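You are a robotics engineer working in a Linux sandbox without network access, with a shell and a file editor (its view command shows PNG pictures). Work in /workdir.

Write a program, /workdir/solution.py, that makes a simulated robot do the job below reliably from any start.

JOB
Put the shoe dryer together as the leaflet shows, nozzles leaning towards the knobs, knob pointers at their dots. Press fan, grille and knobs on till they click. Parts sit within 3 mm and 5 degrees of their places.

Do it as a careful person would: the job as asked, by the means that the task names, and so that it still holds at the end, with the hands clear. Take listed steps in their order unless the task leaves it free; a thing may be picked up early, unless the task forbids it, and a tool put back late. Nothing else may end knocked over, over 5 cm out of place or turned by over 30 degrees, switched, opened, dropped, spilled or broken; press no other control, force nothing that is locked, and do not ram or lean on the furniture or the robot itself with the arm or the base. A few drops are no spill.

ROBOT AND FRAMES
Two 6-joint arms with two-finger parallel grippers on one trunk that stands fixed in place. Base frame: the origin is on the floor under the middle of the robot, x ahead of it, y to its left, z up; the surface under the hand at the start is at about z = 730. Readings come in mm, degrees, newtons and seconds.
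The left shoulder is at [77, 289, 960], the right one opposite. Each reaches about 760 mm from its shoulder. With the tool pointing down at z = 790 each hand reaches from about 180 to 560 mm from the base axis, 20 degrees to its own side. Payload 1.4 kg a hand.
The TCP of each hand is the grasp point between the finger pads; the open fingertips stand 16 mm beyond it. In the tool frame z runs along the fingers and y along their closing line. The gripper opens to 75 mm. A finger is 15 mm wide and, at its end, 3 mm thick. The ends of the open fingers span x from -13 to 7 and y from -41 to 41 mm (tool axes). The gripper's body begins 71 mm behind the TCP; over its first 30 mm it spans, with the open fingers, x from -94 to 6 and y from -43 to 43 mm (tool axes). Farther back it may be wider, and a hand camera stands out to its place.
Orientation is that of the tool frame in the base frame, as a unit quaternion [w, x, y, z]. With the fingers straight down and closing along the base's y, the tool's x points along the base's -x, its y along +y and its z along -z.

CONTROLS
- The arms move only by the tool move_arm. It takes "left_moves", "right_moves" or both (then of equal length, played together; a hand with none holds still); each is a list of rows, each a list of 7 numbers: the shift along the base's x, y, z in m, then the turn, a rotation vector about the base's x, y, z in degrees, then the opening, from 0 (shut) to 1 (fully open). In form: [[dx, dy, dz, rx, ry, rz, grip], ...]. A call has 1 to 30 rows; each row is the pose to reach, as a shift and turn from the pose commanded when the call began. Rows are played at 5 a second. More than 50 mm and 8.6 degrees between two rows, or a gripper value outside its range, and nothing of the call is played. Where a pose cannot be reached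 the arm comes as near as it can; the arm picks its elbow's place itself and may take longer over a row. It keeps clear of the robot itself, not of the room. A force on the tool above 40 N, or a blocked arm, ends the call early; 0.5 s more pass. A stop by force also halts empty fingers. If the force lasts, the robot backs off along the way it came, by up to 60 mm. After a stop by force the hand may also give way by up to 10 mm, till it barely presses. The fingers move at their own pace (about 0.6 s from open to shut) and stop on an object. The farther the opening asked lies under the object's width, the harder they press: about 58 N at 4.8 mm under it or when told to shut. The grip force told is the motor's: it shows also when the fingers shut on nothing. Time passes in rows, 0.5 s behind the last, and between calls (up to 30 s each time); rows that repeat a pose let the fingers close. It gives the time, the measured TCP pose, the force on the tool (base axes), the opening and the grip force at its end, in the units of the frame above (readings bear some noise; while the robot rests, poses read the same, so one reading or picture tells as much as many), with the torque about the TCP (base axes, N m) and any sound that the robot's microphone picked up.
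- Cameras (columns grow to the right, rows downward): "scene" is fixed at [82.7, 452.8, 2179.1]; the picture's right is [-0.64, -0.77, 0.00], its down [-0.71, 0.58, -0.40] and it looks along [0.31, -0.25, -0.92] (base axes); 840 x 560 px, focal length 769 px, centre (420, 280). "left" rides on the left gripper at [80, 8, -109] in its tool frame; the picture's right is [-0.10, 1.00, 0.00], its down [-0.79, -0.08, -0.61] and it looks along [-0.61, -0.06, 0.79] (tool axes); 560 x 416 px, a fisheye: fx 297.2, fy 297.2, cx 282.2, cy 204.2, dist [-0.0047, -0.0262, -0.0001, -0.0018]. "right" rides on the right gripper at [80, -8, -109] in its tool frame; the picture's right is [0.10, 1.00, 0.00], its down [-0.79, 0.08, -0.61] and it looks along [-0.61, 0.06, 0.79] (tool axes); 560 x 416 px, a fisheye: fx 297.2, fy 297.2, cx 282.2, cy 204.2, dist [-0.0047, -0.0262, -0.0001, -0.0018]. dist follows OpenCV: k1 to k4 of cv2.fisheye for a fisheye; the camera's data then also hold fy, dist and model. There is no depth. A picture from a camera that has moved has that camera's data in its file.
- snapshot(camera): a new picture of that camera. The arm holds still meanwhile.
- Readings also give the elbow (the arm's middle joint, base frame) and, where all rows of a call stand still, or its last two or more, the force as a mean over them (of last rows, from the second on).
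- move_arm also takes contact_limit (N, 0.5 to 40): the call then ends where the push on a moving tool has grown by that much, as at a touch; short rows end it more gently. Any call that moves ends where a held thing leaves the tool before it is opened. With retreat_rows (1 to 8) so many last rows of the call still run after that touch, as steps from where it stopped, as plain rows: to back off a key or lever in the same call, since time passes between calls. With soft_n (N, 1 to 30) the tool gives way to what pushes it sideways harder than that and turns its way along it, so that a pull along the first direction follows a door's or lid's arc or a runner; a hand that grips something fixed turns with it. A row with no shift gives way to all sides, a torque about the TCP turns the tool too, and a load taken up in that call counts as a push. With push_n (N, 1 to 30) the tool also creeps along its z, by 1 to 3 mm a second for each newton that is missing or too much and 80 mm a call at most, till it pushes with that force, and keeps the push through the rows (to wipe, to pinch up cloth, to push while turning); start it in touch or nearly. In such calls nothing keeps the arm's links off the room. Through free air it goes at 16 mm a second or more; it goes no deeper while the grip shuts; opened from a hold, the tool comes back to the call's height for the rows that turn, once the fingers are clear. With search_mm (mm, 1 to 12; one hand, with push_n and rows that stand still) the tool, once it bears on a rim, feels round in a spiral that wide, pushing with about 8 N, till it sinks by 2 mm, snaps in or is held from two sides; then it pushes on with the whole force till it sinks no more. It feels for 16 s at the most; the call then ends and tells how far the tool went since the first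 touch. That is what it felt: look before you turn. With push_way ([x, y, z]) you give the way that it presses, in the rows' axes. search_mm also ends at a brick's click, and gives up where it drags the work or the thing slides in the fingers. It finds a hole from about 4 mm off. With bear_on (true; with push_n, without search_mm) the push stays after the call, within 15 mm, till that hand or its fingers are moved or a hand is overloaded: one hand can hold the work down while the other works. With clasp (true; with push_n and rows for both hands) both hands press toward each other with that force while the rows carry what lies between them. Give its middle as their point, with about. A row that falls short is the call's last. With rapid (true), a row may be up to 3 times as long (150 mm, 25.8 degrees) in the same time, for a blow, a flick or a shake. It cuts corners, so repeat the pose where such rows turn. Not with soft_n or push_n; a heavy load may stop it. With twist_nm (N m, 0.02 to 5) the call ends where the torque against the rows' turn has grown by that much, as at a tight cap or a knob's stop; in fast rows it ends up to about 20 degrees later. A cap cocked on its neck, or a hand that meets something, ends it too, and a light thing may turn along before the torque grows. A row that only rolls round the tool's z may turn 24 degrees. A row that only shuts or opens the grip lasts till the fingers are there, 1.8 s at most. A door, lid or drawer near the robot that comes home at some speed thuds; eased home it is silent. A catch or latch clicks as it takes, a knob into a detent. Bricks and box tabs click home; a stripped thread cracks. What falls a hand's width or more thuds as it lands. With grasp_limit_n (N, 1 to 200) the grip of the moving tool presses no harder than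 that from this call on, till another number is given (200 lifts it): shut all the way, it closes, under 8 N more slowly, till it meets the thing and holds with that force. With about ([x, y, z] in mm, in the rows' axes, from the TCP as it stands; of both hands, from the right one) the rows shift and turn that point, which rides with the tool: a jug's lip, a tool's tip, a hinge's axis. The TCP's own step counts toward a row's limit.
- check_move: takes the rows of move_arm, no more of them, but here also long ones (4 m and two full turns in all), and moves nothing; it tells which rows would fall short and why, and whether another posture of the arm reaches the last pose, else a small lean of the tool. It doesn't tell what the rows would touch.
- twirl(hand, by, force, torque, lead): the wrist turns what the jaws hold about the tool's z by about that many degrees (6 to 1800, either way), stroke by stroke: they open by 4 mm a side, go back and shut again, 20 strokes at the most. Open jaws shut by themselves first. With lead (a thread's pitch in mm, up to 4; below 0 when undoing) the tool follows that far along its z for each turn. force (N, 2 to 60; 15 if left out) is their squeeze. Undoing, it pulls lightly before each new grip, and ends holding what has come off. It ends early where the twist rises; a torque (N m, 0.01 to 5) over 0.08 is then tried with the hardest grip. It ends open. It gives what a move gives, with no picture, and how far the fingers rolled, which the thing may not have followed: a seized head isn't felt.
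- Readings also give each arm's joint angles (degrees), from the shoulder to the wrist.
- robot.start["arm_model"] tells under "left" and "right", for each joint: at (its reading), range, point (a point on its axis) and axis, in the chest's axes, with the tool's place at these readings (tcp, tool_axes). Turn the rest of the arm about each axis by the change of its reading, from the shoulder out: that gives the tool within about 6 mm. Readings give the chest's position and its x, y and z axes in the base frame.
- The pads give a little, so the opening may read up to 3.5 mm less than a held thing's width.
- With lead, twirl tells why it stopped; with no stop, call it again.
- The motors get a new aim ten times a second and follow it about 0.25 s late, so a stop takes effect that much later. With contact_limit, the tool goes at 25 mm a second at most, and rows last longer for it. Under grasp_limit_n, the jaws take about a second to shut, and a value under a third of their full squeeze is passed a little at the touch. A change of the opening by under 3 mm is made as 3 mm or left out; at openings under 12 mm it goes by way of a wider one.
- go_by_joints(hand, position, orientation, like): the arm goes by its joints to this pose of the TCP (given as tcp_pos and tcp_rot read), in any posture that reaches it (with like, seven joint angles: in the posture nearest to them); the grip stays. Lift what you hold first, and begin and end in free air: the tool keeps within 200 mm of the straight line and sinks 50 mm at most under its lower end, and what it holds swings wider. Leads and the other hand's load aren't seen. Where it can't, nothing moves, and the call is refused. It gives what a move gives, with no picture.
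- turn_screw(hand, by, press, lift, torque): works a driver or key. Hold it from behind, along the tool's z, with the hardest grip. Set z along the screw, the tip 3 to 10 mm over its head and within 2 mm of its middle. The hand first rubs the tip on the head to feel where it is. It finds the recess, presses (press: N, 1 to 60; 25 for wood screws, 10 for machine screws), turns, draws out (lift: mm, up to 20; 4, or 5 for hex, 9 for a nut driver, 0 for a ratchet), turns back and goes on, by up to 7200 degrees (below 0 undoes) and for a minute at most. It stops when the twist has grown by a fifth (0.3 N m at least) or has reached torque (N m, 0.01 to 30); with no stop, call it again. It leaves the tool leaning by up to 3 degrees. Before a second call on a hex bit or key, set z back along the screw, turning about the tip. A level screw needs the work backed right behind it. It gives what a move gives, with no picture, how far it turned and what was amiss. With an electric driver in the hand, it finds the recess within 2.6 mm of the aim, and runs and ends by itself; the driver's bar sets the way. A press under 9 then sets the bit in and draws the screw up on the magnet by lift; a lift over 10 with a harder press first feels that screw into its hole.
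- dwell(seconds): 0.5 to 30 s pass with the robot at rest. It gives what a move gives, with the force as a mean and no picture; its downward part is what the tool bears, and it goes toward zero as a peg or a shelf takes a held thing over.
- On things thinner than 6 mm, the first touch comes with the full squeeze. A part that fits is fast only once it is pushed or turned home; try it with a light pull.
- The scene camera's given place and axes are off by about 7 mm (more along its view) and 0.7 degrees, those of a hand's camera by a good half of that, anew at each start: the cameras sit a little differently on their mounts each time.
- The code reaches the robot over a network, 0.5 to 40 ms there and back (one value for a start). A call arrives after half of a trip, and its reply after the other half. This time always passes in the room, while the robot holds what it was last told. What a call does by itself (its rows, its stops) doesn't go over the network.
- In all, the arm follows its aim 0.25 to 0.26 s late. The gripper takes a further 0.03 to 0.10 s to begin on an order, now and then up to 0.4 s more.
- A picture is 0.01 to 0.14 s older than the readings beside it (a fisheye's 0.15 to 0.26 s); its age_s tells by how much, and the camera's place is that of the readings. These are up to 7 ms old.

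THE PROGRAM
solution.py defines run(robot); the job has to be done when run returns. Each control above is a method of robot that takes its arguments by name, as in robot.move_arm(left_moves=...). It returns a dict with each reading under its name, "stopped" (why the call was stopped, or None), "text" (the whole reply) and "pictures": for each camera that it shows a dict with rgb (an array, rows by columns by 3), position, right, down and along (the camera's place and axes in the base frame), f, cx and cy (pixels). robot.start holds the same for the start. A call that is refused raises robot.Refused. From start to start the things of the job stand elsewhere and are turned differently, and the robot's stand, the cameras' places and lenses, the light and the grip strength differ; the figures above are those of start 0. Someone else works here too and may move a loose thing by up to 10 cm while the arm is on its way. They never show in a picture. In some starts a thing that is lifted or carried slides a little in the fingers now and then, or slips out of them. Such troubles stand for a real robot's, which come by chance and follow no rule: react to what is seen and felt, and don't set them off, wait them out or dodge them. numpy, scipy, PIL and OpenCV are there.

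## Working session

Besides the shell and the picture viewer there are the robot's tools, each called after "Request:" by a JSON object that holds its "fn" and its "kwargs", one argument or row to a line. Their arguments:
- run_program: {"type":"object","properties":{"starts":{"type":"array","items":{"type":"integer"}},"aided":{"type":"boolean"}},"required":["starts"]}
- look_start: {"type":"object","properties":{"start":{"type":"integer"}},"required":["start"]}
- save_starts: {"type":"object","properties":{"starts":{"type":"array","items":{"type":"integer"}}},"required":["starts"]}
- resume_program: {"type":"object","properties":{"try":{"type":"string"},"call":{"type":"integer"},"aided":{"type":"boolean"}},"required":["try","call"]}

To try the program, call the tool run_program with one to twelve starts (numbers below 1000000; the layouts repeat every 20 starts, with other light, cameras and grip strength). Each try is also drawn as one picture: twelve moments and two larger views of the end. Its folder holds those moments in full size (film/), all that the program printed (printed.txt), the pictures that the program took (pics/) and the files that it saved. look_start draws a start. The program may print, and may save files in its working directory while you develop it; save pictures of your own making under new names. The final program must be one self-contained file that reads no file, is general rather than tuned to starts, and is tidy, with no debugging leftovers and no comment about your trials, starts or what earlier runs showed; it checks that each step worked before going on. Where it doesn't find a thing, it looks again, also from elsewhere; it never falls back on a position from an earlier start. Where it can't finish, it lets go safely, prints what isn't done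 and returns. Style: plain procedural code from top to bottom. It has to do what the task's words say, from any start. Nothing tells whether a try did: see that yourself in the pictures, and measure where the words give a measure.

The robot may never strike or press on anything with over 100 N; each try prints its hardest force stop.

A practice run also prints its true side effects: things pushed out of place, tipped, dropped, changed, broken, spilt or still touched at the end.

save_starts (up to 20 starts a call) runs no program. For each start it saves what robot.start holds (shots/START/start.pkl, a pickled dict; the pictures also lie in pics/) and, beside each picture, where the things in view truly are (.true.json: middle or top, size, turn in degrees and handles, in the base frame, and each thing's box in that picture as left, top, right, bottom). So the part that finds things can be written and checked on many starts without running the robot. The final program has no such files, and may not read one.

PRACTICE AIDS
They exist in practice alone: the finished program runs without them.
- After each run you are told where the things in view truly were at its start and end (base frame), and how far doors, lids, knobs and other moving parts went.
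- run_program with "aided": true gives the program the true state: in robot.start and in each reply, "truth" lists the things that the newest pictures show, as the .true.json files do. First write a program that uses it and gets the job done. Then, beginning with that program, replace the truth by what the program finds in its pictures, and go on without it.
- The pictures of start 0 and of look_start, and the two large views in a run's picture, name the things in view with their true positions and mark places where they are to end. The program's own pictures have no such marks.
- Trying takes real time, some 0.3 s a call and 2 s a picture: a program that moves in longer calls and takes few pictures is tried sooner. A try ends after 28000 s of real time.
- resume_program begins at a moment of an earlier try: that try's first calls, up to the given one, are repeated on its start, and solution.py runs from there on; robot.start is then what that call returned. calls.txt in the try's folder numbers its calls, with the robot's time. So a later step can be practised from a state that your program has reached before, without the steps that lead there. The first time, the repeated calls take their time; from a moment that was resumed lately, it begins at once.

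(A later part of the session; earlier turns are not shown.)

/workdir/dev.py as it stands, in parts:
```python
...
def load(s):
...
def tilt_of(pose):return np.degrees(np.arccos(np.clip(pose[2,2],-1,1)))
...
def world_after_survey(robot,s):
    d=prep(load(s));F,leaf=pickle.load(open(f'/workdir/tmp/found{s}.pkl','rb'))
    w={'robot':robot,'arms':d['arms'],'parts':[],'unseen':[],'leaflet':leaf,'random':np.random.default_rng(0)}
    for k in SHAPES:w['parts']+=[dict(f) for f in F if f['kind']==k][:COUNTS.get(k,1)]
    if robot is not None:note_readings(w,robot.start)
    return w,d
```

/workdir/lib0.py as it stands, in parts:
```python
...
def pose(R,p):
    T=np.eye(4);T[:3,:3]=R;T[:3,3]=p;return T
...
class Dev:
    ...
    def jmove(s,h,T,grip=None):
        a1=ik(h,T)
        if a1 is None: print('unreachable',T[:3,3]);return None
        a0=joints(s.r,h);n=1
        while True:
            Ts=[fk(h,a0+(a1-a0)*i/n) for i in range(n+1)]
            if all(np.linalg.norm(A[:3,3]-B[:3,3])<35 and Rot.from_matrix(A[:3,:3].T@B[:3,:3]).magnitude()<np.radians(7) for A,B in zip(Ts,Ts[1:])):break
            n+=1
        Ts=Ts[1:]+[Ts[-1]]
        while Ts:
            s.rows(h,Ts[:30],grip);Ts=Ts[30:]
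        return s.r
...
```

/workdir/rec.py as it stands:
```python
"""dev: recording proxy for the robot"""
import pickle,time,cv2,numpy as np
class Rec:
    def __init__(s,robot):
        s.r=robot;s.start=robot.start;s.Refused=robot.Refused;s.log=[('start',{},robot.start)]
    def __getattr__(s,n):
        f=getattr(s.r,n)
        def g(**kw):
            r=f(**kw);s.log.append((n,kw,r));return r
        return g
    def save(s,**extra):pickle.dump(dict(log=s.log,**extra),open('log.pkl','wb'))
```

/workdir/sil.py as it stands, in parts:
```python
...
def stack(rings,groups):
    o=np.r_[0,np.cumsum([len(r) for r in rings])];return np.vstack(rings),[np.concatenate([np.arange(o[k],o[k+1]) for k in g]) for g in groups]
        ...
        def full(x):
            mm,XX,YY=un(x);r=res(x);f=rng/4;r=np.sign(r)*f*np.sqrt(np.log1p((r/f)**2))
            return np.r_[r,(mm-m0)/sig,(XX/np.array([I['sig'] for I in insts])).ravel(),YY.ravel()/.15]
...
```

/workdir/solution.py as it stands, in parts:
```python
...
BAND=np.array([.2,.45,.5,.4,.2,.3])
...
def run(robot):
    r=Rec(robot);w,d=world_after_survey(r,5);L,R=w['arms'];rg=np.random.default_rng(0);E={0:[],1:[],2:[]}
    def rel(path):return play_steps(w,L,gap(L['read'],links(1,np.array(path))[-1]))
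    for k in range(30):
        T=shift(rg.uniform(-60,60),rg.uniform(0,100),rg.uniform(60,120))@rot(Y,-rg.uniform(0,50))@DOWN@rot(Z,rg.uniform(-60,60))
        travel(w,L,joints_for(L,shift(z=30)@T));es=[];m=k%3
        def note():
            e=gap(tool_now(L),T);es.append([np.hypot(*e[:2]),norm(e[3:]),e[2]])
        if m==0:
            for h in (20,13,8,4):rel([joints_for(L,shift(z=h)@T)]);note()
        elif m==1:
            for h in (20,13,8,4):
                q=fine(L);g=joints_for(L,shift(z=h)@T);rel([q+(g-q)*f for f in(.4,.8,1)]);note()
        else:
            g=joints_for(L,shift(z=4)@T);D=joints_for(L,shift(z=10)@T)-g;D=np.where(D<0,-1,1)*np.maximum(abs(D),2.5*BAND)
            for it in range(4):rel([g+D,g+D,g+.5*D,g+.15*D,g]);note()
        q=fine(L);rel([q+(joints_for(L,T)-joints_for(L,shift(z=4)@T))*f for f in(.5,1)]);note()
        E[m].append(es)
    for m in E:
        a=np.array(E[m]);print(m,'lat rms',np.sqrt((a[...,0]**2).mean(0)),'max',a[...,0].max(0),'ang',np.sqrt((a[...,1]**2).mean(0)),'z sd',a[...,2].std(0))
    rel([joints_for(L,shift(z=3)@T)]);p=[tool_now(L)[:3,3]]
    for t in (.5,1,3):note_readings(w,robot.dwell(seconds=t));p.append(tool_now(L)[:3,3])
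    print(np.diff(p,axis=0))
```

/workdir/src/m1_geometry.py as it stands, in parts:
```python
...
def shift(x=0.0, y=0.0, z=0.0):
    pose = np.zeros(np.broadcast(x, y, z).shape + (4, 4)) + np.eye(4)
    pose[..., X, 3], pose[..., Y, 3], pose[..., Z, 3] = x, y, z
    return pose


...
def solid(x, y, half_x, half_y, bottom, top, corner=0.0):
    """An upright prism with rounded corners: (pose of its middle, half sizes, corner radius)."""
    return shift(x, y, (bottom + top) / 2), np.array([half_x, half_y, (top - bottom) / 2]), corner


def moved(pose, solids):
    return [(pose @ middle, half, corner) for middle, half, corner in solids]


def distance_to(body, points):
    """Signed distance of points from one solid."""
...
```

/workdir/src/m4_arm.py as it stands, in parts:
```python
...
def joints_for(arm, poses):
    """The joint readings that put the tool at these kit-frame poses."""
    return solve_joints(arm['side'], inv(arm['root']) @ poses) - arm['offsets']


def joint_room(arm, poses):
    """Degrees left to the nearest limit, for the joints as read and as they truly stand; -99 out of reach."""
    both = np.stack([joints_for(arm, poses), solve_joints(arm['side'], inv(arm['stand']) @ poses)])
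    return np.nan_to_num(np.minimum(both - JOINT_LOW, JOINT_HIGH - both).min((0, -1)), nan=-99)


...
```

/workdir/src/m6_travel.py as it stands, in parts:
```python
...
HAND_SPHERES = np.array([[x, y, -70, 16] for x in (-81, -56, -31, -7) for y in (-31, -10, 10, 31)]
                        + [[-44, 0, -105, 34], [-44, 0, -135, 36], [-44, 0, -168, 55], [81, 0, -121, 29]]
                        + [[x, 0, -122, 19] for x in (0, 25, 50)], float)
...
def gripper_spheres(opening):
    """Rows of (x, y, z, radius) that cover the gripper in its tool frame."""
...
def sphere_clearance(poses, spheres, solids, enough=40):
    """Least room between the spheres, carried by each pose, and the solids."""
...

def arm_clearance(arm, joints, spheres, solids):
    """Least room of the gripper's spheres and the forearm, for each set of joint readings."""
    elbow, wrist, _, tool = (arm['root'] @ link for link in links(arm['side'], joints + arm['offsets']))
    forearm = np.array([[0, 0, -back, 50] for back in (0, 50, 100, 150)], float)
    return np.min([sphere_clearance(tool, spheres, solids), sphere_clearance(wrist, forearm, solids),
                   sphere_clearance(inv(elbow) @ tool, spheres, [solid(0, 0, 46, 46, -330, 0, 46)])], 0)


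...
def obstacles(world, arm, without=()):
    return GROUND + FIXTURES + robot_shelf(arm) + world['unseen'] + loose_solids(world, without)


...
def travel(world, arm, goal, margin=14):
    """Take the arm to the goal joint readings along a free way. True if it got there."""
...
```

```bash
cd /workdir && python3 - <<'E'
s=open('solution.py').read()
s=s.replace("        T=shift(rg","        while True:\n          T=shift(rg").replace("        travel(w,L,joints_for(L,shift(z=30)","          if joint_room(L,shift(z=30)@T)>5:break\n        travel(w,L,joints_for(L,shift(z=30)")
open('solution.py','w').write(s)
E
```

```text
(no output)
```

Request:
{"fn": "resume_program", "kwargs": {
  "try": "runs/011_start5",
  "call": 79,
  "aided": true
}}

```text
start 5: the program ran to its end; ended at 379 s after 184 calls; force stops 0; side effects: none; picture: runs/015_start5/film.png
truly, at the start (base frame, mm): long duct middle [463.0, 429.0, 792.0], turned 0.0 degrees; dryer nozzle middle [523.0, -104.0, 784.0], turned 86.0 degrees; long duct middle [313.0, 227.0, 792.0], turned -56.0 degrees; dryer nozzle middle [617.0, -242.0, 741.0], turned 105.0 degrees; long duct middle [559.0, 149.0, 781.0], turned 81.0 degrees; dryer nozzle middle [409.0, -228.0, 784.0], turned 172.0 degrees; long duct middle [331.0, 526.0, 748.0], turned -116.0 degrees; dryer nozzle middle [379.0, -299.0, 786.0], turned -90.0 degrees; short duct middle [348.0, 295.0, 780.0], turned -167.0 degrees; charcoal cartridge middle [215.0, 415.0, 763.0], turned 162.0 degrees; short duct middle [541.0, 301.0, 769.0], turned -6.0 degrees; charcoal cartridge middle [438.0, 209.0, 763.0], turned -155.0 degrees; dust filter middle [273.0, -325.0, 748.0], turned 172.0 degrees; heat knob middle [283.0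, 83.0, 750.0], turned 160.0 degrees; timer knob middle [217.0, -16.0, 750.0], turned -119.0 degrees; fan wheel middle [214.0, -196.0, 753.0], turned 21.0 degrees
truly, at the end (base frame, mm): dryer nozzle middle [523.0, -104.0, 784.0], turned 86.0 degrees; long duct middle [313.0, 227.0, 792.0], turned -56.0 degrees; dryer nozzle middle [617.0, -242.0, 741.0], turned 105.0 degrees; long duct middle [559.0, 149.0, 781.0], turned 81.0 degrees; dryer nozzle middle [409.0, -228.0, 784.0], turned 172.0 degrees; long duct middle [331.0, 526.0, 748.0], turned -116.0 degrees; dryer nozzle middle [379.0, -299.0, 786.0], turned -90.0 degrees; short duct middle [348.0, 295.0, 780.0], turned -167.0 degrees; charcoal cartridge middle [215.0, 415.0, 763.0], turned 162.0 degrees; dust filter middle [273.0, -325.0, 748.0], turned 172.0 degrees; heat knob middle [283.0, 83.0, 750.0], turned 160.0 degrees; timer knob middle [217.0, -16.0, 750.0], turned -119.0 degrees; fan wheel middle [214.0, -196.0, 753.0], turned 21.0 degrees; fan grille middle [225.0, 181.0, 754.0], turned 178.0 degrees; dryer base middle [398.0, 41.0, 775.0], turned -90.0 degrees; shoe dryer job board middle [363.0, 41.0, 745.0], turned -90.0 degrees
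0 lat rms [1.3  0.51 0.92 1.   0.97] max [2.6  0.88 1.59 2.3  2.23] ang [0.48 0.43 0.42 0.27 0.26] z sd [2.   1.45 1.48 1.16 1.32]
1 lat rms [1.34 1.03 0.76 0.62 0.77] max [2.24 1.93 1.12 1.09 1.46] ang [0.37 0.34 0.32 0.18 0.21] z sd [1.19 1.63 1.76 1.44 1.13]
2 lat rms [1.05 0.72 0.6  0.66 0.52] max [1.59 1.13 0.96 1.12 0.92] ang [0.75 0.28 0.29 0.3  0.28] z sd [1.88 0.73 0.53 0.7  0.87]
[[-0.1 -0.1 -0.1]
 [ 0.   0.   0. ]
 [ 0.1 -0.1  0.1]]
```

```bash
cd /workdir
cat > src/m8_planning.py <<'E'
# ---------------------------------------------------------------- choosing grasps

BACK_OFF, LIFT = 45, 32
TIP, TIP_HALF = 16, 5.8


def grasp_rows(centre, yaws, pitches, depths, width, widest, worth=0.0):
    """Grasps about a point of the part: the fingertips go so deep past it; pitch lowers the camera's side."""
    return [(shift(*centre) @ rot(Z, yaw) @ rot(Y, -pitch) @ DOWN @ shift(z=depth - TIP), yaw, width, widest,
             worth - abs(pitch) / 150 + min(depth, 12) / 40)
            for yaw in yaws for pitch in pitches for depth in depths]


def post_grasps(radius, floor, top, pitches):
    """Grasps all round a post, with the fingertips just above the floor that it stands on."""
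    rows = []
    for pitch in pitches:
        tips = floor + 0.5 + TIP_HALF * abs(np.sin(np.radians(pitch)))
        depth = (top - tips) / 2 / np.cos(np.radians(pitch))
        rows += grasp_rows((0, 0, (top + tips) / 2), range(0, 360, 15), [pitch], [depth], 2 * radius, 2 * radius)
    return rows


def duct_grasps(length):
    return [row for yaws, width in (((0, 180), 35.8), ((90, 270), 27.8)) for down, worth in ((12, 0), (24, 0), (42, -0.2))
            for row in grasp_rows((0, 0, length - down), yaws, range(-105, 106, 5), (4, 12), width, width, worth)]


def grasp_table(rows, symmetry):
    """Arrays of the grasps; those that differ by a turn under which the part stays the same are of one family."""
    poses, yaws, widths, widest, worth = (np.array(column) for column in zip(*rows))
    plain = rot(Z, -(yaws // symmetry) * symmetry) @ poses
    family = np.unique(np.round(plain.reshape(-1, 16), 3) + 0.0, axis=0, return_inverse=True)[1]
    return {'poses': poses, 'width': widths, 'gape': widest + 14, 'worth': worth, 'family': family, 'symmetry': symmetry}


KNOB_GRASPS = grasp_table(post_grasps(12.6, 2.5, 17.6, range(-40, 51, 10)), 360)
GRASPS = {
    'fan wheel': grasp_table(post_grasps(7.75, 11, 25, range(0, 41, 5)), 15),
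    'dust filter': grasp_table(post_grasps(7.6, 3.2, 13.7, range(-25, 41, 5)), 15),
    'grille': grasp_table(post_grasps(10, 12.5, 27, range(-25, 41, 5)), 15),
    'cartridge': grasp_table(grasp_rows((0, 0, 37), (90, 270), range(-70, 71, 5), (2, 6), 36, 36)
                             + grasp_rows((0, 0, 37), (0, 180), range(-70, 71, 5), (2, 6), 12, 12), 180),
    'heat knob': KNOB_GRASPS,
    'timer knob': KNOB_GRASPS,
    'long duct': grasp_table(duct_grasps(103), 180),
    'short duct': grasp_table(duct_grasps(78), 180),
    'nozzle': grasp_table(grasp_rows((-1, 0, 38), (0, 180), range(-120, 121, 5), (4, 10), 36, 42)
                          + grasp_rows((-12, 0, 62), (0, 180), range(-120, 121, 5), (8,), 41, 42)
                          + grasp_rows((0, 0, 29), (90, 270), [*range(-110, -59, 5), *range(60, 111, 5)], (4, 10), 27.5, 30), 360),
}


def grasp_ease(arm, kind, pose, solids, lift=LIFT, among=None):
    """For each grasp of a part at this pose: from 0 up, how much room the arm has for it; NaN if too little."""
    table = GRASPS[kind]
    tools = pose @ table['poses']
    stations = np.stack([tools, tools @ shift(z=-BACK_OFF / 2), tools @ shift(z=-BACK_OFF), shift(z=lift) @ tools])
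    room = joint_room(arm, stations).min(0)
    ease = np.full(len(tools), np.nan)
    sunk = distance_to(BASE, pose[:3, 3]) < -2 and kind in ('fan wheel', 'dust filter')
    for gape in np.unique(table['gape']):
        use = np.flatnonzero((table['gape'] == gape) & (room > 3) & (True if among is None else among))
        fingers = gripper_spheres(gape)[:-len(HAND_SPHERES)]
        hand, tips = np.full(len(use), 25.0), np.full(len(use), 7.0)
        for station in stations:
            own = moved(pose, SHAPES[kind]['solids'])
            hand = np.minimum(hand, arm_clearance(arm, joints_for(arm, station[use]), HAND_SPHERES, solids + own, 25))
            use, hand, tips = (column[hand > 4] for column in (use, hand, tips))
            tips = np.minimum(tips, sphere_clearance(station[use], fingers, [s for s in solids if not (sunk and s is BASE)], 7))
            use, hand, tips = (column[tips > 0.5] for column in (use, hand, tips))
        ease[use] = np.min([(np.minimum(room[use], 22) / 22) ** 0.6, (hand / 25) ** 0.6, (tips / 7) ** 0.4], 0)
    return ease


def best_of_family(kind, ease):
    """For each grasp, the easiest one of its family, and that one's ease."""
    family = GRASPS[kind]['family']
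    order = np.argsort(np.nan_to_num(ease, nan=-1))
    best = np.zeros(family.max() + 1, int)
    best[family[order]] = order
    return best[family], ease[best[family]]


def best_move(arm, kind, taking, putting, pose):
    """The best way for one arm to take a part and put it at the pose, from the ease of each grasp at both."""
    partner, ease = best_of_family(kind, putting)
    scores = np.nan_to_num(np.minimum(taking, ease) + 0.3 * (taking + ease) + GRASPS[kind]['worth'], nan=-9)
    k, poses = int(scores.argmax()), GRASPS[kind]['poses']
    return {'arm': arm, 'grasp': k, 'to': pose @ poses[partner[k]] @ inv(poses[k]), 'score': scores[k]}


# ---------------------------------------------------------------- the places

def place(x, y, z, depth, clicks=False):
    """Where a part's bottom ends, and how far it goes in."""
    return {'pose': shift(x, y, z), 'depth': depth, 'clicks': clicks}


def leaflet_steps():
    """The leaflet's steps in their order: a kind of part and its places."""
    rear, front = SOCKETS[:2], SOCKETS[2:]
    return [('fan wheel', [place(WELL_X, 0, -38, 38, True)]),
            ('dust filter', [place(WELL_X, 0, -10, 10)]),
            ('grille', [place(WELL_X, 0, -5.8, 10, True)]),
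            ('cartridge', [place(*at, -24, 24) for at in SLOTS]),
            ('heat knob', [place(*SHAFTS['heat knob'], 0.5, 10, True)]),
            ('timer knob', [place(*SHAFTS['timer knob'], 0.5, 10, True)]),
            ('long duct', [place(*at, -SPIGOT, SPIGOT) for at in SOCKETS]),
            ('short duct', [place(*at, 103 - 2 * SPIGOT, SPIGOT) for at in rear]),
            ('nozzle', [place(*at, 181 - 3 * SPIGOT, SPIGOT) for at in rear]
             + [place(*at, 103 - 2 * SPIGOT, SPIGOT) for at in front])]
E
python3 - <<'E'
s=open('/workdir/src/m6_travel.py').read()
s=s.replace("def arm_clearance(arm, joints, spheres, solids):","def arm_clearance(arm, joints, spheres, solids, enough=40):")
s=s.replace("""    return np.min([sphere_clearance(tool, spheres, solids), sphere_clearance(wrist, forearm, solids),
                   sphere_clearance(inv(elbow) @ tool, spheres, [solid(0, 0, 46, 46, -330, 0, 46)])], 0)""","""    return np.min([sphere_clearance(tool, spheres, solids, enough), sphere_clearance(wrist, forearm, solids, enough),
                   sphere_clearance(inv(elbow) @ tool, spheres, [solid(0, 0, 46, 46, -330, 0, 46)], enough)], 0)""")
open('/workdir/src/m6_travel.py','w').write(s)
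E
cat > t22.py <<'E'
from dev import *
import itertools
def light_world(s):
    d=load(s);F,leaf=pickle.load(open(f'/workdir/tmp/found{s}.pkl','rb'))
    w={'robot':None,'arms':d['arms'],'parts':[],'unseen':[],'leaflet':leaf,'random':np.random.default_rng(0)}
    for k in SHAPES:w['parts']+=[dict(f) for f in F if f['kind']==k][:COUNTS.get(k,1)]
    for p in w['parts']:
        if p['kind']=='cartridge' and p['pose'][2,2]<-.5:p['pose']=p['pose']@shift(z=44)@rot(Y,180)
    return w,d
if __name__=='__main__':
  for s in map(int,sys.argv[1:]):
    w,d=light_world(s);t=time.time();txt=f"{s} kit {d['origin'][:2]}"
    for kind,places in leaflet_steps():
        parts=[p for p in w['parts'] if p['kind']==kind];places=list(places);txt+=' |'
        while parts:
            tk=[[grasp_ease(a,kind,p['pose'],obstacles(w,a,[p])) for a in w['arms']] for p in parts]
            pt=[[grasp_ease(a,kind,pl['pose'],obstacles(w,a,parts),pl['depth']+20) for a in w['arms']] for pl in places]
            M=[[max((best_move(a,kind,tk[i][k],pt[j][k],pl['pose']) for k,a in enumerate(w['arms'])),key=lambda m:m['score']) for j,pl in enumerate(places)] for i in range(len(parts))]
            S=np.array([[m['score'] for m in r] for r in M]);perm=max(itertools.permutations(range(len(places)),len(parts)),key=lambda p:sum(max(S[i,j],-.5) for i,j in enumerate(p)))
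            i=max(range(len(parts)),key=lambda i:S[i,perm[i]]+20*(places[perm[i]]['pose'][0,3]>0));j=perm[i];m=M[i][j]
            can=max(np.nanmax(np.r_[0,x]) for x in tk[i]);canp=max(np.nanmax(np.r_[0,x]) for x in pt[j])
            txt+=f" {m['arm']['name'][0]}{m['score']:.1f}" if m['score']>-5 else f" [X T{tilt_of(parts[i]['pose']):.0f} take {can:.1f} put {canp:.1f}]"
            parts[i]['pose']=places[j]['pose'];parts.pop(i);places.pop(j)
    print(txt,round(time.time()-t))
E
export OMP_NUM_THREADS=1 OPENBLAS_NUM_THREADS=1; (python3 t22.py 0 1 2 3 4 5 6 7 8 9 > tmp/o1.txt 2>&1 & python3 t22.py 10 11 12 13 14 15 16 17 18 19 > tmp/o2.txt 2>&1; wait); cat tmp/o1.txt tmp/o2.txt
```

```text
0 kit [499.  -9.] | r1.6 | r1.3 | l1.6 | l1.4 l0.8 | l1.3 | r1.2 | l1.7 [X T89 take 0.0 put 1.0] l1.7 [X T90 take 0.0 put 1.0] | r1.7 l1.7 | r1.5 [X T87 take 0.0 put 1.0] r1.0 [X T2 take 1.0 put 1.0] 5
1 kit [449.  41.] | r1.6 | r1.3 | l1.7 | l1.6 l1.5 | l1.2 | l1.2 | l1.7 l1.3 l1.9 [X T90 take 0.8 put 1.0] | l1.4 l1.1 | [X T69 take 0.0 put 1.0] [X T1 take 0.0 put 1.0] [X T1 take 0.0 put 1.0] [X T1 take 1.0 put 1.0] 5
2 kit [399. -59.] | r1.8 | r1.4 | r1.7 | l1.6 l1.3 | [X T1 take 0.0 put 0.8] | [X T0 take 0.6 put 0.8] | l1.2 l1.2 [X T1 take 0.0 put 1.0] [X T90 take 0.0 put 1.0] | l1.7 r1.4 | r1.6 [X T123 take 0.0 put 1.0] r1.6 r1.6 5
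3 kit [499.  -9.] | [X T1 take 0.0 put 1.0] | r1.3 | l1.6 | l1.1 l1.0 | l1.3 | [X T91 take 0.0 put 0.8] | [X T90 take 1.0 put 1.0] [X T94 take 0.0 put 1.0] l1.6 [X T61 take 0.4 put 1.0] | l1.7 l1.1 | [X T1 take 1.0 put 1.0] [X T1 take 1.0 put 1.0] [X T1 take 1.0 put 1.0] [X T1 take 0.0 put 1.0] 4
4 kit [449.  41.] | l1.7 | r1.4 | l1.7 | l1.4 l1.3 | [X T87 take 0.0 put 0.8] | l1.3 | l1.8 [X T90 take 0.0 put 1.0] l1.9 [X T172 take 0.0 put 1.0] | l1.7 r1.6 | r1.2 [X T1 take 1.0 put 1.0] r1.5 r1.2 5
5 kit [399.  41.] | [X T0 take 0.0 put 1.0] | r1.4 | l1.3 | l1.6 l1.2 | r1.1 | r0.8 | l1.7 l0.8 l1.9 l1.8 | l1.7 l1.5 | r1.6 [X T69 take 1.0 put 1.0] [X T1 take 0.0 put 1.0] [X T1 take 1.0 put 1.0] 5
6 kit [499.  -9.] | r1.6 | r1.4 | l1.6 | l1.1 l0.6 | l1.3 | r1.3 | l1.7 [X T90 take 0.0 put 1.0] l1.8 l1.6 | [X T1 take 0.9 put 1.0] [X T0 take 0.0 put 1.0] | r0.8 [X T1 take 0.0 put 1.0] r1.0 [X T1 take 0.0 put 1.0] 4
7 kit [449.  91.] | r1.1 | r1.3 | l1.7 | l1.6 l1.1 | l1.0 | l1.3 | l1.8 l1.7 l1.9 l1.8 | l1.8 [X T91 take 0.0 put 1.0] | [X T1 take 1.0 put 1.0] [X T70 take 1.0 put 1.0] r1.6 l1.5 5
8 kit [399.  41.] | l1.7 | r1.4 | l1.2 | l1.7 l1.3 | r1.2 | r1.2 | l1.1 [X T77 take 1.0 put 1.0] l1.9 l1.8 | l1.7 [X T90 take 0.0 put 1.0] | [X T1 take 0.7 put 1.0] [X T53 take 0.0 put 1.0] r1.6 r0.8 5
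9 kit [499.  91.] | l1.6 | r1.3 | l1.6 | l1.5 l1.4 | l1.3 | l1.3 | l1.7 [X T90 take 0.0 put 1.0] l1.8 [X T90 take 0.5 put 1.0] | l1.6 [X T0 take 0.0 put 1.0] | r1.4 [X T68 take 0.0 put 1.0] r1.6 [X T6 take 0.0 put 1.0] 4
10 kit [449.  41.] | [X T19 take 0.0 put 1.0] | r1.4 | l1.6 | l1.4 l1.3 | l1.3 | l1.3 | l1.7 [X T86 take 0.0 put 1.0] l1.8 l0.6 | [X T91 take 0.0 put 1.0] [X T0 take 0.0 put 1.0] | r1.5 [X T1 take 1.0 put 1.0] [X T68 take 0.0 put 1.0] [X T1 take 1.0 put 1.0] 5
11 kit [449.  -9.] | l1.6 | r1.4 | l1.6 | l1.3 r1.0 | l1.2 | l1.2 | l1.7 [X T90 take 0.0 put 1.0] l1.8 r1.8 | l1.4 l1.2 | r1.6 [X T1 take 1.0 put 1.0] r1.2 [X T68 take 0.0 put 1.0] 5
12 kit [549. -59.] | r1.6 | r1.4 | r1.6 | l0.9 r0.8 | r1.2 | r1.2 | [X T0 take 0.0 put 1.0] [X T76 take 0.8 put 1.0] l1.7 | [X T90 take 0.0 put 1.0] [X T90 take 0.0 put 1.0] | [X T1 take 1.0 put 1.0] [X T1 take 0.0 put 1.0] r0.6 [X T123 take 0.0 put 1.0] 4
13 kit [449.  -9.] | r1.6 | r1.4 | r1.5 | l1.3 l0.7 | l1.2 | r1.3 | l1.7 [X T90 take 0.0 put 1.0] l1.8 [X T90 take 1.0 put 1.0] | l1.7 r1.5 | r1.0 [X T1 take 0.0 put 1.0] r1.6 [X T69 take 0.6 put 1.0] 5
14 kit [499.  41.] | l1.6 | r1.3 | l1.6 | r1.3 l1.3 | l1.3 | l1.3 | l1.6 [X T74 take 0.0 put 1.0] l1.6 l1.2 | l1.7 [X T77 take 0.0 put 1.0] | [X T1 take 0.0 put 1.0] [X T1 take 0.4 put 1.0] r1.6 [X T1 take 0.0 put 1.0] 4
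15 kit [449. -59.] | r1.7 | r1.5 | r1.7 | l1.2 l1.0 | r1.2 | l1.1 | l1.7 r1.5 l1.8 [X T90 take 1.0 put 1.0] | l1.7 [X T91 take 0.0 put 1.0] | [X T1 take 0.0 put 1.0] [X T88 take 1.0 put 1.0] r0.9 [X T53 take 1.0 put 1.0] 4
16 kit [449.  41.] | l1.7 | r1.4 | l1.7 | l1.4 l1.1 | l1.2 | [X T89 take 0.0 put 0.8] | l1.8 [X T75 take 0.0 put 1.0] l1.9 l1.7 | l1.3 l1.2 | r1.2 [X T75 take 1.0 put 1.0] r1.6 [X T87 take 1.0 put 1.0] 5
17 kit [449.  41.] | [X T15 take 0.0 put 1.0] | r1.3 | l1.7 | l1.5 [X T86 take 0.0 put 1.0] | r1.0 | l1.2 | l1.7 [X T90 take 0.5 put 1.0] l1.9 l0.3 | r1.7 l1.4 | r1.3 r0.4 r1.0 [X T1 take 1.0 put 1.0] 5
18 kit [399.  -9.] | r1.8 | r1.4 | l1.2 | l1.7 l1.5 | l1.2 | r1.2 | l1.8 l1.6 l1.8 [X T90 take 1.0 put 1.0] | l1.8 [X T90 take 0.9 put 1.0] | r1.5 [X T1 take 1.0 put 1.0] r1.6 r1.3 5
19 kit [499.  -9.] | r1.6 | r1.4 | r1.6 | l1.4 [X T92 take 0.5 put 1.0] | l1.3 | r1.1 | l1.4 [X T90 take 0.9 put 1.0] l1.8 [X T68 take 0.0 put 1.0] | l1.7 [X T1 take 1.0 put 1.0] | r1.5 [X T0 take 0.4 put 1.0] r1.6 [X T1 take 1.0 put 1.0] 4
```

```bash
cd /workdir && ls && wc -l src/*.py
```

```text
__pycache__
ba.py
ba1.py
ba2.py
cal6.py
dev.py
dyn1.py
geo1.py
kin1.py
kin2.py
kin3.py
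lib0.py
mont.py
pics
rec.py
runs
shape1.py
shape2.py
shape3.py
shots
sil.py
solution.py
src
start0
survey_run.py
t1.py
t10.py
t11.py
t12.py
t13.py
t14.py
t15.py
t16.py
t17.py
t18.py
t19.py
t2.py
t20.py
t21.py
t22.py
t3.py
t4.py
t5.py
t6.py
t7.py
t8.py
t9.py
tmp
   97 src/m1_geometry.py
   91 src/m2_camera.py
  101 src/m3_kit.py
  181 src/m4_arm.py
  108 src/m5_shapes.py
  195 src/m6_travel.py
  318 src/m7_seeing.py
  112 src/m8_planning.py
 1203 total
```

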